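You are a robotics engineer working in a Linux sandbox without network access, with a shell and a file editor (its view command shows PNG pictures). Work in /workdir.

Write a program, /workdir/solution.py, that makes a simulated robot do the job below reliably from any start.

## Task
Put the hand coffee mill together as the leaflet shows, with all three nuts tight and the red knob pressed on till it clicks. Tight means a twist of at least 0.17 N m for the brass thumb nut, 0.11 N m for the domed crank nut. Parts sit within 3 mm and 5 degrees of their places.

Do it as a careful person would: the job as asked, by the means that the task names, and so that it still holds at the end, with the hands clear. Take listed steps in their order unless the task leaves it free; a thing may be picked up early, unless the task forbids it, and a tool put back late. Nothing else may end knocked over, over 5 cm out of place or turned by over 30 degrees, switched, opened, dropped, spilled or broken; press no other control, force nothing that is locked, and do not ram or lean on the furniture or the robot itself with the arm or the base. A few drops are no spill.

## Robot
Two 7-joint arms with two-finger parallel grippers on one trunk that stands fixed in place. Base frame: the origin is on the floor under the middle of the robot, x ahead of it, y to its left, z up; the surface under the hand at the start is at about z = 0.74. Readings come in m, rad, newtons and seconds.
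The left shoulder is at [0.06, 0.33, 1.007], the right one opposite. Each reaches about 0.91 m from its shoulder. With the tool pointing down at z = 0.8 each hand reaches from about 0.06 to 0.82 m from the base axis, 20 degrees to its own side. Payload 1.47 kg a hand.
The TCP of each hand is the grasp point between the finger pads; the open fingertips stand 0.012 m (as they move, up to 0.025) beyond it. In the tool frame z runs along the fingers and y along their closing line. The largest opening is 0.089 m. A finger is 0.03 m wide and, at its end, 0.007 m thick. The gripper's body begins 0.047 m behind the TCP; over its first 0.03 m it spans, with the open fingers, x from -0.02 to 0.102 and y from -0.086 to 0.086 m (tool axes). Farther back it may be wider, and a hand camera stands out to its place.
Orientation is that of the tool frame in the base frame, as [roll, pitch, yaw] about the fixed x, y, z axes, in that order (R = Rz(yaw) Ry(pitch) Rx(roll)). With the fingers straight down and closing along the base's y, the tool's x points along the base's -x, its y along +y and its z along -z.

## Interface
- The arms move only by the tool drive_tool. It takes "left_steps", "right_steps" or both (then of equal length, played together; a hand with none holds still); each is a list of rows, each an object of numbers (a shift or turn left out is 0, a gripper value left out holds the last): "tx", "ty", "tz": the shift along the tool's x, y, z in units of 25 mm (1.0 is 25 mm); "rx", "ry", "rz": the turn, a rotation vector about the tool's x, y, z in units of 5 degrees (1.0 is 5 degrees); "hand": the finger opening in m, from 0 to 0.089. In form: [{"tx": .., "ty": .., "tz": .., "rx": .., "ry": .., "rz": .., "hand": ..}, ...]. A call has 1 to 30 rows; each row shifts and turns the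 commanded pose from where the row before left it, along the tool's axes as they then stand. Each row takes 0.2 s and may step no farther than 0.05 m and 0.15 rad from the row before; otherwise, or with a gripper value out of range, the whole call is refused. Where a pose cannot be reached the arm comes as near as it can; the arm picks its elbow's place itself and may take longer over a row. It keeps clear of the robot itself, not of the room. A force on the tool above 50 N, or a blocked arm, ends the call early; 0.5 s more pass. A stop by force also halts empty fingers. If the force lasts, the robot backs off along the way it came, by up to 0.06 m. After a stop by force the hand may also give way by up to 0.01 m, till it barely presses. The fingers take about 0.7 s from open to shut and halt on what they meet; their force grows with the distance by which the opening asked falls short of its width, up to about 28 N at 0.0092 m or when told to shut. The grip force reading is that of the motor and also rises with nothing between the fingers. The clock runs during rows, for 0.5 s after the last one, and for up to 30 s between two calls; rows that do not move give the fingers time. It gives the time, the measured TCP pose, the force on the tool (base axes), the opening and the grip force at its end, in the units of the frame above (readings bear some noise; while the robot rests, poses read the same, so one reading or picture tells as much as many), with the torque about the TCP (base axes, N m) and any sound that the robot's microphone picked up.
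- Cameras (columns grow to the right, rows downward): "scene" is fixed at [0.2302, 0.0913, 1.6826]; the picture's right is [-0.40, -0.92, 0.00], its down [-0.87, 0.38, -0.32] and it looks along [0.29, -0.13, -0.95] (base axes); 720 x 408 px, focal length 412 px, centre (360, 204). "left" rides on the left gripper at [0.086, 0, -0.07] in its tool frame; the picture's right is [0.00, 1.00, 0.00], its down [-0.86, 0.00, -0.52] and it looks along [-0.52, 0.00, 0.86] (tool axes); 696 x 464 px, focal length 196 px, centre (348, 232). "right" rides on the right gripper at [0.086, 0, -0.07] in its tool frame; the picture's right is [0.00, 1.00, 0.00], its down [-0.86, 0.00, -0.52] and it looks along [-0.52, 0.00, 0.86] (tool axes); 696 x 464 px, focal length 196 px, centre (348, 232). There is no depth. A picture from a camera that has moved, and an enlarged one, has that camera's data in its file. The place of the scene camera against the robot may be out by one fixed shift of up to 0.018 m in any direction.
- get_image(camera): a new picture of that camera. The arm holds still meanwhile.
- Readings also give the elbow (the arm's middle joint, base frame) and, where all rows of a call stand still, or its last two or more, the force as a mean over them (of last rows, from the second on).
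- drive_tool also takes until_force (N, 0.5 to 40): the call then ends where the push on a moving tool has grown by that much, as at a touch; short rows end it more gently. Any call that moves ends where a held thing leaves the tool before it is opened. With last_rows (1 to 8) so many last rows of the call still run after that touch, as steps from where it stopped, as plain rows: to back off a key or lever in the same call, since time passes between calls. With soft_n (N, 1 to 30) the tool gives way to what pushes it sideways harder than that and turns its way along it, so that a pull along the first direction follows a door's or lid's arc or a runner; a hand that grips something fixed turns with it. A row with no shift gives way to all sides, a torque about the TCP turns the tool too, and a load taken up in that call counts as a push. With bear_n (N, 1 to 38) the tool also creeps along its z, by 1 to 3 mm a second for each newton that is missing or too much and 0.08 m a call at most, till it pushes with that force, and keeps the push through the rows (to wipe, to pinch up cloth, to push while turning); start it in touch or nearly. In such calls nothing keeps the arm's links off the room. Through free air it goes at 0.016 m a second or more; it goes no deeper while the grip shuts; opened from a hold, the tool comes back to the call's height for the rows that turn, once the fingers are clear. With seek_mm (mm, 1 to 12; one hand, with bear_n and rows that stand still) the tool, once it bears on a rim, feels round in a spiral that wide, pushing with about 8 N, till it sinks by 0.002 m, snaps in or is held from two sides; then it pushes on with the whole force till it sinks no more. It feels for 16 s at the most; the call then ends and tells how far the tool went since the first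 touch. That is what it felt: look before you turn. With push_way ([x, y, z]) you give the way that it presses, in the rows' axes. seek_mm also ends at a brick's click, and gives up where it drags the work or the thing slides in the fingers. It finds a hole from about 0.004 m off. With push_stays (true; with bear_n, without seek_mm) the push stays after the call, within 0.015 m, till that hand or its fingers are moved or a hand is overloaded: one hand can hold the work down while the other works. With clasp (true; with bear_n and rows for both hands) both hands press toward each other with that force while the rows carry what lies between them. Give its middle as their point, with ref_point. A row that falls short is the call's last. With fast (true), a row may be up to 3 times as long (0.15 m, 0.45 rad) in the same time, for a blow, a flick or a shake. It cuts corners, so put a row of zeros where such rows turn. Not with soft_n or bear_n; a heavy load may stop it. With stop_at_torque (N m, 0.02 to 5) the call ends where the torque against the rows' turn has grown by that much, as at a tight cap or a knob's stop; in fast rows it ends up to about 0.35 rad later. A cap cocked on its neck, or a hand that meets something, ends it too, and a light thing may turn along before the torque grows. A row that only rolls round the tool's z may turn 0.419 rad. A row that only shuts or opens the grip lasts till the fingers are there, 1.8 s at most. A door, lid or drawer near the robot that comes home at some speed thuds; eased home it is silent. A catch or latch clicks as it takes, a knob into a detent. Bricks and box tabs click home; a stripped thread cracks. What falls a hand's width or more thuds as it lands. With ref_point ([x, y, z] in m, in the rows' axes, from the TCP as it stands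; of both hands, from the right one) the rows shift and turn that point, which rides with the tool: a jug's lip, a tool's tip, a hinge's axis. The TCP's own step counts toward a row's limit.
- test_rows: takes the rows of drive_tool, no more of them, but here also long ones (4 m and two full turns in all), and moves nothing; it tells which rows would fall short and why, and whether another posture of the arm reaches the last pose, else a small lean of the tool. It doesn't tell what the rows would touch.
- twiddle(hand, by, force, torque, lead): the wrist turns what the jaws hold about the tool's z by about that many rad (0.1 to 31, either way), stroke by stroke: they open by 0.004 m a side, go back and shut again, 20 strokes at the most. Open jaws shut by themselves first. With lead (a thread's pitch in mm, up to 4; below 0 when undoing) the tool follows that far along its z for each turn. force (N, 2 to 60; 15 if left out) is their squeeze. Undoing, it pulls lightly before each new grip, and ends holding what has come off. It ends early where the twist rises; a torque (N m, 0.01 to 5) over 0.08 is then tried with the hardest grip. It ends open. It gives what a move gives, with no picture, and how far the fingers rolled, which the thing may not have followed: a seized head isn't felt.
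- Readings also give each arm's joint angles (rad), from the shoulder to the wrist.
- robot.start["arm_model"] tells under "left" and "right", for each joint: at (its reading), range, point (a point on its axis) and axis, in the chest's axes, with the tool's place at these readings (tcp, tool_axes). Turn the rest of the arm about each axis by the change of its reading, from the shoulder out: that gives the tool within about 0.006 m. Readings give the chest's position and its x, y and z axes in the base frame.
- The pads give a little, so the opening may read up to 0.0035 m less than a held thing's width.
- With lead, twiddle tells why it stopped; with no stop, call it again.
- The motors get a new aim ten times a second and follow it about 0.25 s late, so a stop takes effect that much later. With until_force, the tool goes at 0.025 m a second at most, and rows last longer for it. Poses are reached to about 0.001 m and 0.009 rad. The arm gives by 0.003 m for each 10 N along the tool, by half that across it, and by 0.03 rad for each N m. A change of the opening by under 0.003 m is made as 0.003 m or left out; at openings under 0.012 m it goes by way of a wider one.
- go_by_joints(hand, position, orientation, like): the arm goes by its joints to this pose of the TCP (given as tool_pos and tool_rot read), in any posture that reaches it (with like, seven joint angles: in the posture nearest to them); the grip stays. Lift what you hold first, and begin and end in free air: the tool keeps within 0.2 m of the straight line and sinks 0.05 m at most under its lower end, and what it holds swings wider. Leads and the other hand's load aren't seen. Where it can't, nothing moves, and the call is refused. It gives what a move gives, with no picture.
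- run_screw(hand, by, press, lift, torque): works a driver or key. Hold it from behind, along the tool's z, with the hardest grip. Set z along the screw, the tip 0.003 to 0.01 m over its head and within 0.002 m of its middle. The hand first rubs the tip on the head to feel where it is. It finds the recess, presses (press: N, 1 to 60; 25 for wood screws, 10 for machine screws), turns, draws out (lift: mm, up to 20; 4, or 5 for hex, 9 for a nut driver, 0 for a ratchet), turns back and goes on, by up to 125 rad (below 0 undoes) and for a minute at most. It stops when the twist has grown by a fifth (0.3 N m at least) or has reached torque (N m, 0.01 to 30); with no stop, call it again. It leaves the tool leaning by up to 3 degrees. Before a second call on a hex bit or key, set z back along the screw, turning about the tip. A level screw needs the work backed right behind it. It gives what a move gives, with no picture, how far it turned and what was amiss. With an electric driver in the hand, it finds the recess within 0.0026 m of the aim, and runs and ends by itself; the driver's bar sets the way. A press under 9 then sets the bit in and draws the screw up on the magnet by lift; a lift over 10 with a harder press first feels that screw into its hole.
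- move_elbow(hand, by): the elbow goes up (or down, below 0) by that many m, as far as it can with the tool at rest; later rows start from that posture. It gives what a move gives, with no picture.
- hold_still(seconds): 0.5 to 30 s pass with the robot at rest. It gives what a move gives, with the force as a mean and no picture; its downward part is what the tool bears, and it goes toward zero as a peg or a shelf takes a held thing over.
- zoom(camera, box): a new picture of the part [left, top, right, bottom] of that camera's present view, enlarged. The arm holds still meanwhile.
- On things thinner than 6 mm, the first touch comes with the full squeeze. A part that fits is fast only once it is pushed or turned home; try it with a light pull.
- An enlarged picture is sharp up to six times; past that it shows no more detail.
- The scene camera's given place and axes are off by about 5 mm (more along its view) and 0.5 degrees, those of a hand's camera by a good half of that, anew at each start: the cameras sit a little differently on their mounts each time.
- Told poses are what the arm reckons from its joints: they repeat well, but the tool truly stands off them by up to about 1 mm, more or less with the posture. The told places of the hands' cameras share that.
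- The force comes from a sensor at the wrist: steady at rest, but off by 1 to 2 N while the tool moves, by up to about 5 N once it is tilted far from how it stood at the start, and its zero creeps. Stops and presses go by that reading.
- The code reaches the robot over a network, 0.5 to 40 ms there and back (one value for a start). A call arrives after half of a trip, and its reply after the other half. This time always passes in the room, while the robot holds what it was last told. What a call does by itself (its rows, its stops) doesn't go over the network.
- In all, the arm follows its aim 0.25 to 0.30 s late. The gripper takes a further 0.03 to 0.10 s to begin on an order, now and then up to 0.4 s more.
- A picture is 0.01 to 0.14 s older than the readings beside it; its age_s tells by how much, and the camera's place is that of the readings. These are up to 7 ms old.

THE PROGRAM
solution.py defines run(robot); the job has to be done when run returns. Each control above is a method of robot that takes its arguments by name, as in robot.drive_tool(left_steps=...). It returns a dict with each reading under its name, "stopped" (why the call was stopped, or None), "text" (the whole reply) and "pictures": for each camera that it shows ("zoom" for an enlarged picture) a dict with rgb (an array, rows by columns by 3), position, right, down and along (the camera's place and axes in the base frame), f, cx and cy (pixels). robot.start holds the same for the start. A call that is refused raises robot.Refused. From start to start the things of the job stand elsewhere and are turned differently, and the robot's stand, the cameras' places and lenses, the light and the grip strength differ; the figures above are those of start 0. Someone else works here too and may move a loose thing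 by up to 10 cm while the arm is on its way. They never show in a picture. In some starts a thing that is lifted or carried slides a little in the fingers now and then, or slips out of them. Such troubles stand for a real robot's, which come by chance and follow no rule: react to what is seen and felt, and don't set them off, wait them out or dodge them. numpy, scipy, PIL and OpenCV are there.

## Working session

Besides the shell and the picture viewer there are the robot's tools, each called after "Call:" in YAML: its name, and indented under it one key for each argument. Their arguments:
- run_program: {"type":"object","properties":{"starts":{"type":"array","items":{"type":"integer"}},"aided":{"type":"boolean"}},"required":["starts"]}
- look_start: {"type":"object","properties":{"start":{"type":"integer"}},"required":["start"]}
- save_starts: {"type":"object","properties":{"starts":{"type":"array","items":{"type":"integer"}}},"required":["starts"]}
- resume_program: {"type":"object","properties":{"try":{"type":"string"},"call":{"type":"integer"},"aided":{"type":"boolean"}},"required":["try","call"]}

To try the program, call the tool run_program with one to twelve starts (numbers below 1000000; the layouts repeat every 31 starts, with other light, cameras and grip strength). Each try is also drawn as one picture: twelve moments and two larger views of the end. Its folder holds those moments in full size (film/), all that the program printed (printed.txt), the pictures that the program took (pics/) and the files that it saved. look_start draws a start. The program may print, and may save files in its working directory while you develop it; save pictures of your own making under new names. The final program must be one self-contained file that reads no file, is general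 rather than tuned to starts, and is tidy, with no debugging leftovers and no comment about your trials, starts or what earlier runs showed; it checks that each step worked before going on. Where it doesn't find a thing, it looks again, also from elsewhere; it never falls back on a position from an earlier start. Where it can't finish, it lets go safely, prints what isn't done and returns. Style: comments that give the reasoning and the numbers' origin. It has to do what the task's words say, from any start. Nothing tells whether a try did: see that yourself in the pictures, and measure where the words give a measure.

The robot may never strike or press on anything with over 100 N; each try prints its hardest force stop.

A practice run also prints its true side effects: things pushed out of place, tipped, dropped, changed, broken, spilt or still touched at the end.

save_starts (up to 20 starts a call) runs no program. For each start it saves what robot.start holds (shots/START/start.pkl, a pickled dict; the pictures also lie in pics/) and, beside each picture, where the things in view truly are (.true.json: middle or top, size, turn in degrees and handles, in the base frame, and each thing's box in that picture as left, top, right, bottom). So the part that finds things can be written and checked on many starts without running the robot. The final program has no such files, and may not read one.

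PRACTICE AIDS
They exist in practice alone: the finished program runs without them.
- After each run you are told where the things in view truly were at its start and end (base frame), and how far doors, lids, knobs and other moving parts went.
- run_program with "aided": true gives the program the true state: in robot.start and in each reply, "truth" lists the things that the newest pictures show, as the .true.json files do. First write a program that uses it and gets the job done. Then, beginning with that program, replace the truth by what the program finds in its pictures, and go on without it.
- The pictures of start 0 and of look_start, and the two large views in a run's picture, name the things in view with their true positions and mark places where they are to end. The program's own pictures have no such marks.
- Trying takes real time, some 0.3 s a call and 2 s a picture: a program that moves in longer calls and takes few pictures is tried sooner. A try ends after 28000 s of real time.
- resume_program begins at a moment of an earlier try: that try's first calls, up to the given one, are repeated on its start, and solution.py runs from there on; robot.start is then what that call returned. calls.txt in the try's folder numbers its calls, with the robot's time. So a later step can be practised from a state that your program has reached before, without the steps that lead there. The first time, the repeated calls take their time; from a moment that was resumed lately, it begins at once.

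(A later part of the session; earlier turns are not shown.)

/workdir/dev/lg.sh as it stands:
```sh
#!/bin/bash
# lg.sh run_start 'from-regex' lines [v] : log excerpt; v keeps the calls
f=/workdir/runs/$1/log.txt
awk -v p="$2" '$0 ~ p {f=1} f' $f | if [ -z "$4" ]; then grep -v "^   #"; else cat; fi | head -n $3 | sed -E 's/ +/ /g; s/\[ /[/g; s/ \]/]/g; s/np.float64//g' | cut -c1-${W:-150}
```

Call:
run_program:
  starts: [16,17,18,19,20,21,22,23,24,25,26,27]
  aided: false

```text
start 16: the program ran to its end; ended at 750 s after 367 calls; force stops 0; side effects: none; picture: runs/053_start16/film.png
truly, at the start (base frame, m): grounds drawer middle [0.585, 0.224, 0.759], turned 99.0 degrees; ring burr middle [0.407, -0.056, 0.752], turned 56.0 degrees; burr spindle middle [0.693, -0.192, 0.816], turned -87.0 degrees; bean hopper middle [0.638, -0.07, 0.765], turned -45.0 degrees; white bearing bush middle [0.807, -0.204, 0.751], turned 160.0 degrees; wooden hopper cover middle [0.712, 0.262, 0.745], turned -72.0 degrees; brass spacer collar middle [0.869, -0.172, 0.745], turned -125.0 degrees; crank arm middle [0.442, 0.162, 0.753], turned 91.0 degrees; brass thumb nut middle [0.399, 0.295, 0.749], turned 112.0 degrees; brass thumb nut middle [0.538, 0.134, 0.749], turned -68.0 degrees; domed crank nut middle [0.446, -0.165, 0.751], turned -121.0 degrees; red crank knob middle [0.482, 0.048, 0.754], turned -131.0 degrees; black handwheel middle [0.498, 0.348, 0.746], turned -90.0 degrees; drip tower stand middle [0.533, -0.295, 0.854], turned -90.0 degrees; black handwheel middle [0.574, 0.348, 0.746], turned -90.0 degrees
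truly, at the end (base frame, m): grounds drawer middle [0.636, 0.064, 0.771], turned -91.0 degrees; ring burr middle [0.667, 0.064, 0.825], turned -155.0 degrees; burr spindle middle [0.667, 0.064, 0.86], turned -28.0 degrees; bean hopper middle [0.667, 0.064, 0.85], turned -90.0 degrees; white bearing bush middle [0.901, -0.221, 0.751], turned 160.0 degrees; wooden hopper cover middle [0.712, 0.262, 0.745], turned -72.0 degrees; brass spacer collar middle [0.869, -0.172, 0.745], turned -125.0 degrees; crank arm middle [0.442, 0.162, 0.753], turned 91.0 degrees; brass thumb nut middle [0.715, 0.014, 0.841], turned 26.0 degrees; brass thumb nut middle [0.619, 0.114, 0.84], turned -105.0 degrees; domed crank nut middle [0.446, -0.165, 0.751], turned -121.0 degrees; red crank knob middle [0.333, -0.126, 0.754], turned 119.0 degrees; white stone filter middle [0.403, -0.432, 0.757], turned -90.0 degrees; steel knurled nut middle [0.403, -0.498, 0.749], turned -90.0 degrees; coffee carafe middle [0.488, -0.432, 0.776], turned -90.0 degrees; peg block middle [0.293, -0.577, 0.756], turned -90.0 degrees
put the bush on: the bush is not between the fingers
put the bush on: no hand has room at [ 906. -222.  792.]
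put the bush on: no hand has room at [ 906. -222.  792.]
put the bush on: no hand has room at [ 906. -222.  792.]
put the bush on: no hand has room at [ 906. -222.  792.]
put the bush on: no hand has room at [ 906. -222.  792.]
put the bush on: no hand has room at [ 906. -222.  792.]
not done: put the bush on; put the cover on; put the collar on; put the crank on; tighten the domed nut; press the knob on; turn the crank to its place

start 17: the program ran to its end; ended at 1163 s after 597 calls; force stops 0; side effects: none; picture: runs/053_start17/film.png
truly, at the start (base frame, m): grounds drawer middle [0.598, 0.136, 0.759], turned 52.0 degrees; ring burr middle [0.356, -0.159, 0.752], turned 120.0 degrees; burr spindle middle [0.743, -0.24, 0.816], turned -90.0 degrees; bean hopper middle [0.627, -0.174, 0.765], turned -57.0 degrees; white bearing bush middle [0.499, -0.217, 0.751], turned 158.0 degrees; wooden hopper cover middle [0.72, 0.156, 0.745], turned -99.0 degrees; brass spacer collar middle [0.485, -0.121, 0.745], turned -122.0 degrees; crank arm middle [0.5, 0.068, 0.753], turned -94.0 degrees; brass thumb nut middle [0.518, -0.016, 0.749], turned -30.0 degrees; brass thumb nut middle [0.326, 0.026, 0.749], turned 31.0 degrees; domed crank nut middle [0.426, -0.032, 0.751], turned 108.0 degrees; red crank knob middle [0.656, -0.302, 0.754], turned 49.0 degrees; black handwheel middle [0.498, 0.248, 0.746], turned -90.0 degrees; black handwheel middle [0.574, 0.248, 0.746], turned -90.0 degrees; drip tower stand middle [0.533, -0.395, 0.854], turned -90.0 degrees; coffee mill box middle [0.66, -0.035, 0.791], turned -90.0 degrees
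truly, at the end (base frame, m): grounds drawer middle [0.636, -0.036, 0.771], turned -91.0 degrees; ring burr middle [0.667, -0.037, 0.825], turned -166.0 degrees; burr spindle middle [0.667, -0.037, 0.86], turned -94.0 degrees; bean hopper middle [0.667, -0.038, 0.85], turned -91.0 degrees; white bearing bush middle [0.667, -0.037, 0.877], turned 172.0 degrees; wooden hopper cover middle [0.667, -0.038, 0.88], turned -129.0 degrees; brass spacer collar middle [0.667, -0.037, 0.894], turned -63.0 degrees; crank arm middle [0.666, -0.076, 0.911], turned -91.0 degrees; brass thumb nut middle [0.619, 0.014, 0.84], turned -79.0 degrees; brass thumb nut middle [0.715, -0.086, 0.841], turned -176.0 degrees; domed crank nut middle [0.667, -0.037, 0.922], turned -47.0 degrees; red crank knob middle [0.665, -0.118, 0.926], turned -176.0 degrees; blue index cap middle [0.462, 0.428, 0.747], turned -90.0 degrees; white stone filter middle [0.403, -0.532, 0.757], turned -90.0 degrees; red index cap middle [0.462, 0.488, 0.747], turned -90.0 degrees; coffee carafe middle [0.488, -0.532, 0.776], turned -90.0 degrees
put the crank on: the crank has moved
the mill is put together

start 18: the program ran to its end; ended at 1066 s after 575 calls; force stops 0; side effects: none; picture: runs/053_start18/film.png
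truly, at the start (base frame, m): grounds drawer middle [0.649, 0.098, 0.759], turned -81.0 degrees; ring burr middle [0.553, -0.103, 0.752], turned -90.0 degrees; burr spindle middle [0.712, -0.289, 0.816], turned -82.0 degrees; bean hopper middle [0.688, -0.17, 0.765], turned -45.0 degrees; white bearing bush middle [0.519, -0.022, 0.751], turned 124.0 degrees; wooden hopper cover middle [0.784, 0.126, 0.745], turned -122.0 degrees; brass spacer collar middle [0.526, 0.18, 0.745], turned 57.0 degrees; crank arm middle [0.512, 0.079, 0.753], turned -46.0 degrees; brass thumb nut middle [0.683, 0.178, 0.749], turned -14.0 degrees; brass thumb nut middle [0.491, -0.123, 0.749], turned 107.0 degrees; domed crank nut middle [0.823, -0.268, 0.751], turned -13.0 degrees; red crank knob middle [0.561, -0.178, 0.754], turned 3.0 degrees; black handwheel middle [0.548, 0.248, 0.746], turned -90.0 degrees; black handwheel middle [0.624, 0.248, 0.746], turned -90.0 degrees; blue index cap middle [0.512, 0.428, 0.747], turned -90.0 degrees; black handwheel middle [0.7, 0.248, 0.746], turned -90.0 degrees
truly, at the end (base frame, m): grounds drawer middle [0.685, -0.036, 0.771], turned -91.0 degrees; ring burr middle [0.715, -0.037, 0.825], turned -108.0 degrees; burr spindle middle [0.715, -0.036, 0.86], turned -93.0 degrees; bean hopper middle [0.715, -0.037, 0.85], turned -91.0 degrees; white bearing bush middle [0.715, -0.036, 0.877], turned -145.0 degrees; wooden hopper cover middle [0.715, -0.036, 0.88], turned 162.0 degrees; brass spacer collar middle [0.715, -0.036, 0.894], turned -13.0 degrees; crank arm middle [0.715, -0.075, 0.911], turned -91.0 degrees; brass thumb nut middle [0.764, -0.086, 0.841], turned -14.0 degrees; brass thumb nut middle [0.668, 0.014, 0.84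], turned 95.0 degrees; domed crank nut middle [0.715, -0.036, 0.922], turned -46.0 degrees; red crank knob middle [0.714, -0.117, 0.926], turned -167.0 degrees; white stone filter middle [0.453, -0.532, 0.757], turned -90.0 degrees; blue index cap middle [0.512, 0.428, 0.747], turned -90.0 degrees; red index cap middle [0.512, 0.488, 0.747], turned -90.0 degrees; coffee carafe middle [0.538, -0.532, 0.776], turned -90.0 degrees
put the cover on: the fingers met something above the cover
the mill is put together

start 19: the program ran to its end; ended at 1102 s after 587 calls; force stops 0; side effects: none; picture: runs/053_start19/film.png
truly, at the start (base frame, m): grounds drawer middle [0.682, 0.125, 0.759], turned 105.0 degrees; ring burr middle [0.46, -0.266, 0.752], turned -9.0 degrees; burr spindle middle [0.734, -0.289, 0.816], turned -84.0 degrees; bean hopper middle [0.638, -0.17, 0.765], turned -45.0 degrees; white bearing bush middle [0.398, -0.023, 0.751], turned 99.0 degrees; wooden hopper cover middle [0.385, 0.048, 0.745], turned 50.0 degrees; brass spacer collar middle [0.535, 0.134, 0.745], turned 166.0 degrees; crank arm middle [0.43, -0.168, 0.753], turned -65.0 degrees; brass thumb nut middle [0.528, -0.012, 0.749], turned -29.0 degrees; brass thumb nut middle [0.477, 0.057, 0.749], turned 32.0 degrees; domed crank nut middle [0.497, -0.175, 0.751], turned 30.0 degrees; red crank knob middle [0.464, -0.038, 0.754], turned 30.0 degrees; black handwheel middle [0.498, 0.248, 0.746], turned -90.0 degrees; black handwheel middle [0.574, 0.248, 0.746], turned -90.0 degrees; black handwheel middle [0.65, 0.248, 0.746], turned -90.0 degrees; blue index cap middle [0.462, 0.428, 0.747], turned -90.0 degrees
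truly, at the end (base frame, m): grounds drawer middle [0.635, -0.035, 0.771], turned -90.0 degrees; ring burr middle [0.666, -0.035, 0.825], turned 126.0 degrees; burr spindle middle [0.666, -0.035, 0.86], turned -93.0 degrees; bean hopper middle [0.667, -0.035, 0.85], turned -90.0 degrees; white bearing bush middle [0.666, -0.035, 0.877], turned -54.0 degrees; wooden hopper cover middle [0.667, -0.035, 0.88], turned -147.0 degrees; brass spacer collar middle [0.666, -0.035, 0.894], turned 179.0 degrees; crank arm middle [0.666, -0.074, 0.911], turned -90.0 degrees; brass thumb nut middle [0.618, 0.014, 0.84], turned 127.0 degrees; brass thumb nut middle [0.715, -0.084, 0.841], turned 0.0 degrees; domed crank nut middle [0.666, -0.035, 0.922], turned 19.0 degrees; red crank knob middle [0.666, -0.116, 0.926], turned -148.0 degrees; blue index cap middle [0.462, 0.428, 0.747], turned -90.0 degrees; white stone filter middle [0.403, -0.532, 0.757], turned -90.0 degrees; red index cap middle [0.462, 0.488, 0.747], turned -90.0 degrees; coffee carafe middle [0.488, -0.532, 0.776], turned -90.0 degrees
put the collar on: the collar is not between the fingers
the mill is put together

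start 20: the program ran to its end; ended at 985 s after 541 calls; force stops 0; side effects: none; picture: runs/053_start20/film.png
truly, at the start (base frame, m): grounds drawer middle [0.619, 0.055, 0.759], turned -72.0 degrees; ring burr middle [0.455, -0.226, 0.752], turned 92.0 degrees; burr spindle middle [0.712, -0.333, 0.816], turned -73.0 degrees; bean hopper middle [0.638, -0.22, 0.765], turned -45.0 degrees; white bearing bush middle [0.819, -0.345, 0.751], turned 91.0 degrees; wooden hopper cover middle [0.731, 0.114, 0.745], turned -1.0 degrees; brass spacer collar middle [0.404, -0.063, 0.745], turned 23.0 degrees; crank arm middle [0.456, 0.007, 0.753], turned -8.0 degrees; brass thumb nut middle [0.493, 0.101, 0.749], turned 168.0 degrees; brass thumb nut middle [0.518, -0.151, 0.749], turned 176.0 degrees; domed crank nut middle [0.755, -0.256, 0.751], turned 111.0 degrees; red crank knob middle [0.398, -0.215, 0.754], turned -106.0 degrees; black handwheel middle [0.498, 0.198, 0.746], turned -90.0 degrees; black handwheel middle [0.574, 0.198, 0.746], turned -90.0 degrees; black handwheel middle [0.65, 0.198, 0.746], turned -90.0 degrees; blue index cap middle [0.462, 0.378, 0.747], turned -90.0 degrees
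truly, at the end (base frame, m): grounds drawer middle [0.636, -0.085, 0.771], turned -91.0 degrees; ring burr middle [0.667, -0.086, 0.825], turned -58.0 degrees; burr spindle middle [0.667, -0.085, 0.86], turned -34.0 degrees; bean hopper middle [0.667, -0.086, 0.85], turned -90.0 degrees; white bearing bush middle [0.667, -0.085, 0.877], turned 78.0 degrees; wooden hopper cover middle [0.667, -0.085, 0.88], turned 26.0 degrees; brass spacer collar middle [0.667, -0.085, 0.894], turned 161.0 degrees; crank arm middle [0.667, -0.124, 0.911], turned -90.0 degrees; brass thumb nut middle [0.715, -0.135, 0.841], turned 119.0 degrees; brass thumb nut middle [0.619, -0.036, 0.84], turned 142.0 degrees; domed crank nut middle [0.667, -0.085, 0.922], turned 75.0 degrees; red crank knob middle [0.667, -0.166, 0.926], turned -165.0 degrees; blue index cap middle [0.462, 0.378, 0.747], turned -90.0 degrees; red index cap middle [0.462, 0.438, 0.747], turned -90.0 degrees; green index cap middle [0.462, 0.498, 0.747], turned -90.0 degrees; white stone filter middle [0.403, -0.582, 0.757], turned -90.0 degrees
the mill is put together

start 21: the program ran to its end; ended at 3404 s after 1311 calls; force stops 0; side effects: none; picture: runs/053_start21/film.png
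truly, at the start (base frame, m): grounds drawer middle [0.72, 0.032, 0.759], turned 167.0 degrees; ring burr middle [0.414, -0.312, 0.752], turned -110.0 degrees; burr spindle middle [0.709, -0.383, 0.816], turned -89.0 degrees; bean hopper middle [0.638, -0.27, 0.765], turned -45.0 degrees; white bearing bush middle [0.782, -0.4, 0.751], turned 177.0 degrees; wooden hopper cover middle [0.546, 0.055, 0.745], turned -9.0 degrees; brass spacer collar middle [0.638, -0.012, 0.745], turned -70.0 degrees; crank arm middle [0.334, -0.005, 0.753], turned 96.0 degrees; brass thumb nut middle [0.509, -0.141, 0.749], turned 66.0 degrees; brass thumb nut middle [0.462, -0.213, 0.749], turned 77.0 degrees; domed crank nut middle [0.44, -0.064, 0.751], turned -51.0 degrees; red crank knob middle [0.505, -0.288, 0.754], turned 9.0 degrees; black handwheel middle [0.498, 0.148, 0.746], turned -90.0 degrees; black handwheel middle [0.574, 0.148, 0.746], turned -90.0 degrees; black handwheel middle [0.65, 0.148, 0.746], turned -90.0 degrees; coffee mill box middle [0.66, -0.135, 0.791], turned -90.0 degrees
truly, at the end (base frame, m): grounds drawer middle [0.636, -0.135, 0.771], turned -90.0 degrees; ring burr middle [0.667, -0.135, 0.825], turned 75.0 degrees; burr spindle middle [0.667, -0.135, 0.86], turned 146.0 degrees; bean hopper middle [0.667, -0.135, 0.85], turned -90.0 degrees; white bearing bush middle [0.667, -0.135, 0.877], turned 147.0 degrees; wooden hopper cover middle [0.667, -0.135, 0.88], turned -56.0 degrees; brass spacer collar middle [0.667, -0.135, 0.894], turned -79.0 degrees; crank arm middle [0.666, -0.174, 0.911], turned -91.0 degrees; brass thumb nut middle [0.619, -0.086, 0.84], turned -32.0 degrees; brass thumb nut middle [0.716, -0.185, 0.841],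 turned -108.0 degrees; domed crank nut middle [0.667, -0.135, 0.922], turned -82.0 degrees; red crank knob middle [0.665, -0.216, 0.927], turned 164.0 degrees; red index cap middle [0.462, 0.388, 0.747], turned -90.0 degrees; green index cap middle [0.462, 0.448, 0.747], turned -90.0 degrees; blue index cap middle [0.462, 0.328, 0.747], turned -90.0 degrees; drip tower stand middle [0.533, -0.495, 0.854], turned -90.0 degrees
put the ring burr in: the ring burr slipped out of the fingers
stand the spindle in: the right arm did not get to [ 630. -125.  943.]
stand the spindle in: the spindle slipped out of the fingers
the mill is put together

start 22: the program ran to its end; ended at 1599 s after 783 calls; force stops 1, the hardest at 50 N; side effects: none; picture: runs/053_start22/film.png
truly, at the start (base frame, m): grounds drawer middle [0.629, 0.243, 0.759], turned 152.0 degrees; ring burr middle [0.585, -0.174, 0.752], turned 167.0 degrees; burr spindle middle [0.72, -0.121, 0.816], turned -75.0 degrees; bean hopper middle [0.461, -0.074, 0.765], turned 119.0 degrees; white bearing bush middle [0.647, -0.089, 0.751], turned -24.0 degrees; wooden hopper cover middle [0.742, 0.207, 0.745], turned -95.0 degrees; brass spacer collar middle [0.676, -0.201, 0.745], turned 34.0 degrees; crank arm middle [0.513, 0.175, 0.753], turned 50.0 degrees; brass thumb nut middle [0.593, -0.08, 0.749], turned 98.0 degrees; brass thumb nut middle [0.436, 0.162, 0.749], turned -25.0 degrees; domed crank nut middle [0.426, 0.044, 0.751], turned 18.0 degrees; red crank knob middle [0.817, -0.201, 0.754], turned -134.0 degrees; black handwheel middle [0.498, 0.348, 0.746], turned -90.0 degrees; black handwheel middle [0.574, 0.348, 0.746], turned -90.0 degrees; coffee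 mill box middle [0.66, 0.065, 0.791], turned -90.0 degrees; black handwheel middle [0.65, 0.348, 0.746], turned -90.0 degrees
truly, at the end (base frame, m): grounds drawer middle [0.637, 0.063, 0.771], turned -92.0 degrees; ring burr middle [0.668, 0.061, 0.825], turned 167.0 degrees; burr spindle middle [0.668, 0.061, 0.86], turned 84.0 degrees; bean hopper middle [0.668, 0.061, 0.85], turned -93.0 degrees; white bearing bush middle [0.668, 0.061, 0.877], turned -36.0 degrees; wooden hopper cover middle [0.668, 0.061, 0.88], turned -83.0 degrees; brass spacer collar middle [0.668, 0.061, 0.894], turned 131.0 degrees; crank arm middle [0.667, 0.022, 0.911], turned -92.0 degrees; brass thumb nut middle [0.715, 0.011, 0.841], turned 151.0 degrees; brass thumb nut middle [0.62, 0.113, 0.84], turned 180.0 degrees; domed crank nut middle [0.668, 0.061, 0.922], turned 176.0 degrees; red crank knob middle [0.665, -0.02, 0.925], turned -15.0 degrees; white stone filter middle [0.403, -0.432, 0.757], turned -90.0 degrees; steel knurled nut middle [0.403, -0.498, 0.749], turned -90.0 degrees; coffee carafe middle [0.488, -0.432, 0.776], turned -90.0 degrees; peg block middle [0.293, -0.577, 0.756], turned -90.0 degrees
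push the drawer home: the right arm did not get to [521.  65. 848.]
put the ring burr in: the ring burr is not between the fingers
stand the spindle in: the spindle has slid in the fingers
press the knob on: the fingers cannot get at the knob
the mill is put together

start 23: the program ran to its end; ended at 1148 s after 601 calls; force stops 0; side effects: none; picture: runs/053_start23/film.png
truly, at the start (base frame, m): grounds drawer middle [0.669, 0.08, 0.759], turned 10.0 degrees; ring burr middle [0.481, -0.26, 0.752], turned -24.0 degrees; burr spindle middle [0.793, -0.29, 0.816], turned -90.0 degrees; bean hopper middle [0.688, -0.22, 0.765], turned -45.0 degrees; white bearing bush middle [0.691, -0.341, 0.751], turned -23.0 degrees; wooden hopper cover middle [0.765, 0.113, 0.745], turned -1.0 degrees; brass spacer collar middle [0.554, -0.067, 0.745], turned -171.0 degrees; crank arm middle [0.49, 0.048, 0.753], turned 77.0 degrees; brass thumb nut middle [0.443, -0.152, 0.749], turned 129.0 degrees; brass thumb nut middle [0.58, 0.108, 0.749], turned 78.0 degrees; domed crank nut middle [0.537, -0.334, 0.751], turned -73.0 degrees; red crank knob middle [0.543, -0.143, 0.754], turned 11.0 degrees; drip tower stand middle [0.583, -0.445, 0.854], turned -90.0 degrees; black handwheel middle [0.548, 0.198, 0.746], turned -90.0 degrees; coffee mill box middle [0.71, -0.085, 0.791], turned -90.0 degrees
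truly, at the end (base frame, m): grounds drawer middle [0.686, -0.086, 0.771], turned -91.0 degrees; ring burr middle [0.717, -0.087, 0.825], turned -169.0 degrees; burr spindle middle [0.717, -0.087, 0.86], turned -95.0 degrees; bean hopper middle [0.717, -0.087, 0.85], turned -91.0 degrees; white bearing bush middle [0.717, -0.087, 0.877], turned 37.0 degrees; wooden hopper cover middle [0.717, -0.088, 0.88], turned 28.0 degrees; brass spacer collar middle [0.717, -0.087, 0.894], turned -95.0 degrees; crank arm middle [0.716, -0.126, 0.911], turned -91.0 degrees; brass thumb nut middle [0.765, -0.137, 0.841], turned 1.0 degrees; brass thumb nut middle [0.669, -0.037, 0.84], turned -77.0 degrees; domed crank nut middle [0.717, -0.087, 0.922], turned 68.0 degrees; red crank knob middle [0.715, -0.168, 0.926], turned -164.0 degrees; blue index cap middle [0.512, 0.378, 0.747], turned -90.0 degrees; red index cap middle [0.512, 0.438, 0.747], turned -90.0 degrees; green index cap middle [0.512, 0.498, 0.747], turned -90.0 degrees; white stone filter middle [0.453, -0.582, 0.757], turned -90.0 degrees
the mill is put together

start 24: the program ran to its end; ended at 1174 s after 610 calls; force stops 0; side effects: none; picture: runs/053_start24/film.png
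truly, at the start (base frame, m): grounds drawer middle [0.635, 0.102, 0.759], turned -173.0 degrees; ring burr middle [0.585, -0.322, 0.752], turned -118.0 degrees; burr spindle middle [0.793, -0.29, 0.816], turned -90.0 degrees; bean hopper middle [0.677, -0.239, 0.765], turned -28.0 degrees; white bearing bush middle [0.574, -0.041, 0.751], turned 132.0 degrees; wooden hopper cover middle [0.749, 0.086, 0.745], turned -91.0 degrees; brass spacer collar middle [0.45, -0.115, 0.745], turned -173.0 degrees; crank arm middle [0.476, -0.033, 0.753], turned 40.0 degrees; brass thumb nut middle [0.496, -0.209, 0.749], turned 19.0 degrees; brass thumb nut middle [0.458, 0.058, 0.749], turned -91.0 degrees; domed crank nut middle [0.371, -0.02, 0.751], turned 179.0 degrees; red crank knob middle [0.845, -0.354, 0.754], turned 160.0 degrees; black handwheel middle [0.548, 0.198, 0.746], turned -90.0 degrees; black handwheel middle [0.624, 0.198, 0.746], turned -90.0 degrees; blue index cap middle [0.512, 0.378, 0.747], turned -90.0 degrees
truly, at the end (base frame, m): grounds drawer middle [0.686, -0.085, 0.771], turned -92.0 degrees; ring burr middle [0.716, -0.086, 0.825], turned -30.0 degrees; burr spindle middle [0.716, -0.086, 0.86], turned -96.0 degrees; bean hopper middle [0.716, -0.086, 0.85], turned -92.0 degrees; white bearing bush middle [0.716, -0.086, 0.877], turned 79.0 degrees; wooden hopper cover middle [0.716, -0.087, 0.88], turned -104.0 degrees; brass spacer collar middle [0.716, -0.086, 0.894], turned -57.0 degrees; crank arm middle [0.714, -0.125, 0.911], turned -92.0 degrees; brass thumb nut middle [0.669, -0.035, 0.84], turned -37.0 degrees; brass thumb nut middle [0.764, -0.137, 0.841], turned -104.0 degrees; domed crank nut middle [0.716, -0.086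, 0.922], turned -30.0 degrees; red crank knob middle [0.713, -0.167, 0.926], turned -171.0 degrees; blue index cap middle [0.512, 0.378, 0.747], turned -90.0 degrees; red index cap middle [0.512, 0.438, 0.747], turned -90.0 degrees; green index cap middle [0.512, 0.498, 0.747], turned -90.0 degrees; white stone filter middle [0.453, -0.582, 0.757], turned -90.0 degrees
lead the drawer into its slot: the drawer slipped out of the fingers
put the crank on: the crank slipped out of the fingers
the mill is put together

start 25: the program ran to its end; ended at 1057 s after 552 calls; force stops 0; side effects: none; picture: runs/053_start25/film.png
truly, at the start (base frame, m): grounds drawer middle [0.645, 0.035, 0.759], turned 48.0 degrees; ring burr middle [0.452, -0.122, 0.752], turned 151.0 degrees; burr spindle middle [0.756, -0.389, 0.816], turned -104.0 degrees; bean hopper middle [0.688, -0.27, 0.765], turned -45.0 degrees; white bearing bush middle [0.513, -0.233, 0.751], turned -169.0 degrees; wooden hopper cover middle [0.753, 0.031, 0.745], turned 0.0 degrees; brass spacer collar middle [0.563, -0.26, 0.745], turned -104.0 degrees; crank arm middle [0.559, -0.113, 0.753], turned -80.0 degrees; brass thumb nut middle [0.523, 0.086, 0.749], turned 98.0 degrees; brass thumb nut middle [0.498, -0.044, 0.749], turned 169.0 degrees; domed crank nut middle [0.442, -0.255, 0.751], turned -127.0 degrees; red crank knob middle [0.526, -0.351, 0.754], turned -51.0 degrees; black handwheel middle [0.548, 0.148, 0.746], turned -90.0 degrees; black handwheel middle [0.624, 0.148, 0.746], turned -90.0 degrees; blue index cap middle [0.512, 0.328, 0.747], turned -90.0 degrees
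truly, at the end (base frame, m): grounds drawer middle [0.685, -0.135, 0.771], turned -91.0 degrees; ring burr middle [0.716, -0.135, 0.825], turned -21.0 degrees; burr spindle middle [0.716, -0.135, 0.86], turned -94.0 degrees; bean hopper middle [0.716, -0.135, 0.85], turned -91.0 degrees; white bearing bush middle [0.716, -0.135, 0.877], turned 18.0 degrees; wooden hopper cover middle [0.716, -0.136, 0.88], turned 27.0 degrees; brass spacer collar middle [0.716, -0.135, 0.894], turned 95.0 degrees; crank arm middle [0.715, -0.174, 0.911], turned -91.0 degrees; brass thumb nut middle [0.668, -0.086, 0.84], turned -76.0 degrees; brass thumb nut middle [0.765, -0.185, 0.841], turned -36.0 degrees; domed crank nut middle [0.716, -0.135, 0.922], turned 55.0 degrees; red crank knob middle [0.714, -0.216, 0.926], turned -168.0 degrees; red index cap middle [0.512, 0.388, 0.747], turned -90.0 degrees; green index cap middle [0.512, 0.448, 0.747], turned -90.0 degrees; blue index cap middle [0.512, 0.328, 0.747], turned -90.0 degrees; white stone filter middle [0.453, -0.632, 0.757], turned -90.0 degrees
lead the drawer into its slot: the crank slipped out of the fingers
the mill is put together

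start 26: the program ran to its end; ended at 1017 s after 551 calls; force stops 0; side effects: none; picture: runs/053_start26/film.png
truly, at the start (base frame, m): grounds drawer middle [0.64, 0.084, 0.759], turned 163.0 degrees; ring burr middle [0.48, -0.203, 0.752], turned -22.0 degrees; burr spindle middle [0.745, -0.333, 0.816], turned -86.0 degrees; bean hopper middle [0.688, -0.22, 0.765], turned -45.0 degrees; white bearing bush middle [0.834, -0.355, 0.751], turned -73.0 degrees; wooden hopper cover middle [0.745, 0.061, 0.745], turned -86.0 degrees; brass spacer collar middle [0.478, -0.3, 0.745], turned -93.0 degrees; crank arm middle [0.433, -0.061, 0.753], turned 112.0 degrees; brass thumb nut middle [0.508, 0.141, 0.749], turned 100.0 degrees; brass thumb nut middle [0.546, -0.146, 0.749], turned 8.0 degrees; domed crank nut middle [0.514, 0.05, 0.751], turned -21.0 degrees; red crank knob middle [0.539, -0.317, 0.754], turned -10.0 degrees; black handwheel middle [0.548, 0.198, 0.746], turned -90.0 degrees; drip tower stand middle [0.583, -0.445, 0.854], turned -90.0 degrees; black handwheel middle [0.624, 0.198, 0.746], turned -90.0 degrees
truly, at the end (base frame, m): grounds drawer middle [0.685, -0.085, 0.771], turned -91.0 degrees; ring burr middle [0.716, -0.086, 0.825], turned -17.0 degrees; burr spindle middle [0.716, -0.086, 0.86], turned -91.0 degrees; bean hopper middle [0.716, -0.087, 0.85], turned -91.0 degrees; white bearing bush middle [0.716, -0.086, 0.877], turned -56.0 degrees; wooden hopper cover middle [0.716, -0.086, 0.88], turned -84.0 degrees; brass spacer collar middle [0.716, -0.086, 0.894], turned -13.0 degrees; crank arm middle [0.715, -0.125, 0.911], turned -91.0 degrees; brass thumb nut middle [0.765, -0.136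, 0.841], turned 76.0 degrees; brass thumb nut middle [0.669, -0.036, 0.84], turned -7.0 degrees; domed crank nut middle [0.716, -0.086, 0.922], turned -42.0 degrees; red crank knob middle [0.714, -0.166, 0.926], turned -178.0 degrees; blue index cap middle [0.512, 0.378, 0.747], turned -90.0 degrees; red index cap middle [0.512, 0.438, 0.747], turned -90.0 degrees; green index cap middle [0.512, 0.498, 0.747], turned -90.0 degrees; white stone filter middle [0.453, -0.582, 0.757], turned -90.0 degrees
the mill is put together

start 27: the program ran to its end; ended at 1196 s after 631 calls; force stops 0; side effects: none; picture: runs/053_start27/film.png
truly, at the start (base frame, m): grounds drawer middle [0.626, 0.138, 0.759], turned 107.0 degrees; ring burr middle [0.406, -0.161, 0.752], turned -19.0 degrees; burr spindle middle [0.741, -0.284, 0.816], turned -89.0 degrees; bean hopper middle [0.638, -0.17, 0.765], turned -45.0 degrees; white bearing bush middle [0.83, -0.301, 0.751], turned 87.0 degrees; wooden hopper cover middle [0.737, 0.132, 0.745], turned -95.0 degrees; brass spacer collar middle [0.496, -0.164, 0.745], turned 161.0 degrees; crank arm middle [0.518, -0.054, 0.753], turned -86.0 degrees; brass thumb nut middle [0.462, 0.027, 0.749], turned -163.0 degrees; brass thumb nut middle [0.525, 0.03, 0.749], turned 108.0 degrees; domed crank nut middle [0.397, -0.003, 0.751], turned -34.0 degrees; red crank knob middle [0.473, -0.286, 0.754], turned -78.0 degrees; drip tower stand middle [0.533, -0.395, 0.854], turned -90.0 degrees; coffee mill box middle [0.66, -0.035, 0.791], turned -90.0 degrees; black handwheel middle [0.498, 0.248, 0.746], turned -90.0 degrees; black handwheel middle [0.574, 0.248, 0.746], turned -90.0 degrees
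truly, at the end (base frame, m): grounds drawer middle [0.635, -0.035, 0.771], turned -90.0 degrees; ring burr middle [0.666, -0.035, 0.825], turned -42.0 degrees; burr spindle middle [0.666, -0.035, 0.86], turned -94.0 degrees; bean hopper middle [0.666, -0.036, 0.85], turned -90.0 degrees; white bearing bush middle [0.666, -0.036, 0.877], turned 103.0 degrees; wooden hopper cover middle [0.666, -0.036, 0.88], turned -106.0 degrees; brass spacer collar middle [0.666, -0.036, 0.894], turned -172.0 degrees; crank arm middle [0.666, -0.074, 0.911], turned -91.0 degrees; brass thumb nut middle [0.618, 0.014, 0.84], turned 84.0 degrees; brass thumb nut middle [0.715, -0.085, 0.841], turned 73.0 degrees; domed crank nut middle [0.666, -0.035, 0.922], turned 97.0 degrees; red crank knob middle [0.665, -0.116, 0.926], turned -169.0 degrees; blue index cap middle [0.462, 0.428, 0.747], turned -90.0 degrees; white stone filter middle [0.403, -0.532, 0.757], turned -90.0 degrees; red index cap middle [0.462, 0.488, 0.747], turned -90.0 degrees; coffee carafe middle [0.488, -0.532, 0.776], turned -90.0 degrees
lead the drawer into its slot: the spindle is not where it was
the mill is put together
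```

```bash
cd /workdir; cp solution.py dev/old/solution_053.py; W=190 dev/lg.sh 053_start16 '^== put the bush' 40; echo; W=190 dev/lg.sh 053_start22 '^== push the drawer' 30 v
```

```text
== put the bush on call 328 clock 596.0 real 1391 cpu 95
plan bush 11.5 ('right', 24, 30, -22)
look bush [807.93 -204.45 740.] [0.23 -0.1 -0.] -0.0 sup 0.90 colour 0.89 [0.9 0.9 0.9]
look bush [803.64 -207.22 740.] [-4.29 -2.77 -0.] -0.0 sup 0.40 colour 0.35 [0.4 0.44]
TROUBLE put the bush on the bush is not between the fingers 
mill? [666.55 62.79 740.] -0.8 match 0.50 sup 0.46
search bush 0.81 [901. -221. 751.] 0.47 [900. -222. 751.] 0.46 [900. -221. 752.] 0.40 [906. -222. 751.]
identify 2:66/0.47 2:64/0.47 2:60/0.46 2:58/0.45
inspect bush [900.77 -222.49 751.5] tilt 0 sup 0.47 colour 0.99
== put the bush on call 350 clock 632.9 real 1494 cpu 121
plan bush inf None
plan bush inf None
plan bush inf None
TROUBLE put the bush on no hand has room at [906. -222. 792.] 
mill? [669.16 63.98 740.] -0.7 match 0.50 sup 0.53
== put the bush on call 354 clock 661.7 real 1540 cpu 133
plan bush inf None
plan bush inf None
plan bush inf None
TROUBLE put the bush on no hand has room at [906. -222. 792.] 
mill? [666.66 63.39 740.] -0.7 match 0.51 sup 0.46
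== put the bush on call 357 clock 680.0 real 1605 cpu 150
plan bush inf None
plan bush inf None
plan bush inf None
TROUBLE put the bush on no hand has room at [906. -222. 792.] 
mill? [666.69 63.42 740.] -0.7 match 0.51 sup 0.44
== put the bush on call 360 clock 695.1 real 1660 cpu 164
plan bush inf None
plan bush inf None
plan bush inf None
TROUBLE put the bush on no hand has room at [906. -222. 792.] 
mill? [666.7 63.35 740.] -0.7 match 0.51 sup 0.47
== put the bush on call 363 clock 712.7 real 1737 cpu 181
plan bush inf None
plan bush inf None
plan bush inf None
TROUBLE put the bush on no hand has room at [906. -222. 792.] 
mill? [666.73 63.36 740.] -0.7 match 0.51 sup 0.47
== put the bush on call 366 clock 730.9 real 1810 cpu 199

== push the drawer home call 62 clock 115.2 real 315 cpu 39
 #63 t116.6 l go_by 0 p[518.3 73.2 834.2] F[-1.4, -1.1, -0.9] M[0.13, -0.26, 0.09] w74.7
 #64 t120.0 l go_by 0 p[309.5 400.3 1070.1] F[0.0, -0.3, -0.4] M[0.04, -0.03, 0.01] w75.3
 #65 t122.1 r go_by 0 p[492.1 -299.2 981.5] F[0.1, 0.0, 0.4] M[-0.01, 0.0, 0.01] w88.5 stops so far: 1, the hardest at 50 N stopped (right hand): the force on the tool passed its limit at 50
TROUBLE push the drawer home the right arm did not get to [521. 65. 848.] 
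 #66 t125.1 r drive 12 {'until_force': 10} p[491.4 -299.6 1042.5] F[0.1, -0.1, -0.3] M[-0.02, 0.01, 0.01] w88.5 stops so far: 1, the hardest at 50 N
 #67 t126.5 r go_by 0 p[520.7 -33.9 1046.6] F[-0.1, 0.3, 0.0] M[-0.05, -0.02, 0.02] w88.5 stops so far: 1, the hardest at 50 N
mill? [670.12 62.83 740.] -0.1 match 0.72 sup 0.62
== push the drawer home call 69 clock 126.5 real 334 cpu 40
 #70 t128.5 r go_by 0 p[520.5 63.1 847.6] F[-0.2, 0.4, 0.1] M[-0.08, -0.01, 0.0] w88.5 stops so far: 1, the hardest at 50 N
 #71 t129.7 r drive 1 p[521.2 63.5 847.6] F[0.2, 0.6, -0.2] M[-0.1, 0.02, -0.01] w34.5 stops so far: 1, the hardest at 50 N
 #72 t132.7 r drive 12 {'until_force': 4} p[520.9 63.6 788.3] F[-0.2, 0.1, 0.2] M[-0.03, -0.01, 0.02] w34.5 stops so far: 1, the hardest at 50 N
 #73 t139.0 r drive 30 {'until_force': 2.5} p[572.1 62.8 787.7] F[-0.7, -0.4, -0.1] M[0.01, 0.0, 0.06] w34.5 stops so far: 1, the hardest at 50 N stopped in row 28 (right hand): TOUCH
 #74 t140.0 r drive 1 p[552.1 63.1 787.8] F[-0.2, 0.2, -0.2] M[-0.05, -0.03, 0.01] w34.5 stops so far: 1, the hardest at 50 N
 #75 t141.2 r drive 3 p[551.8 63.2 877.8] F[0.2, 0.3, 0.0] M[-0.06, 0.02, 0.01] w34.5 stops so far: 1, the hardest at 50 N
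mill [670.2 64.89 740.] [0.08 2.06 0.] 0.0 sup 0.72
drawer [-71.96 -2.14 33.43]
== put the ring burr in call 76 clock 141.2 real 358 cpu 41
plan ring burr 7.3 ('right', 44, 30, -105)
 #77 t147.0 r go_by 0 p[573.2 -175.7 892.1] F[0.2, -0.1, 0.0] M[0.0, 0.04, -0.04] w34.5 stops so far: 1, the hardest at 50 N
 #78 t148.1 r go_by 0 p[587.9 -170.8 842.2] F[0.3, -0.3, -0.5] M[0.01, 0.04, -0.04] w34.5 stops so far: 1, the hardest at 50 N
 #79 t149.1 r drive 1 p[588.1 -170.7 842.7] F[0.0, 0.2, -0.2] M[-0.05, 0.01, 0.0] w54.3 stops so far: 1, the hardest at 50 N
look ring burr [584.59 -175.22 740.] [-1.94 0.32 0.] 0.0 sup 0.64 colour 0.94 [0.64 0.64 0.65]
 #81 t150.1 r drive 1 p[586. -170.7 832.9] F[0.3, 0.1, -0.1] M[-0.02, 0.05, -0.04] w54.3 stops so far: 1, the hardest at 50 N
 #82 t152.7 r drive 10 {'until_force': 6} p[585.7 -170.4 782.6] F[0.1, -0.1, -0.2] M[0.0, 0.02, -0.03] w54.3 stops so far: 1, the hardest at 50 N
look ring burr [581.36 -176.23 740.] [-3.23 -1.01 0.] -0.0 sup 0.12 colour 0.87 [0.12 0.14]
TROUBLE put the ring burr in the ring burr is not between the fingers 
 #84 t153.9 r drive 1 p[585.7 -170.3 782.8] F[-0.1, 0.0, -0.1] M[-0.02, -0.01, -0.01] w60.3 stops so far: 1, the hardest at 50 N
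 #85 t156.9 r drive 12 {'until_force': 10} p[585.4 -170.4 842.5] F[0.1, 0.3, -0.2] M[-0.05, 0.01, -0.02] w60.3 stops so far: 1, the hardest at 50 N
 #86 t159.6 r go_by 0 p[520.3 -34.4 1046.7] F[0.4, -0.2, -0.1] M[0.01, 0.04, 0.04] w60.3 stops so far: 1, the hardest at 50 N
```

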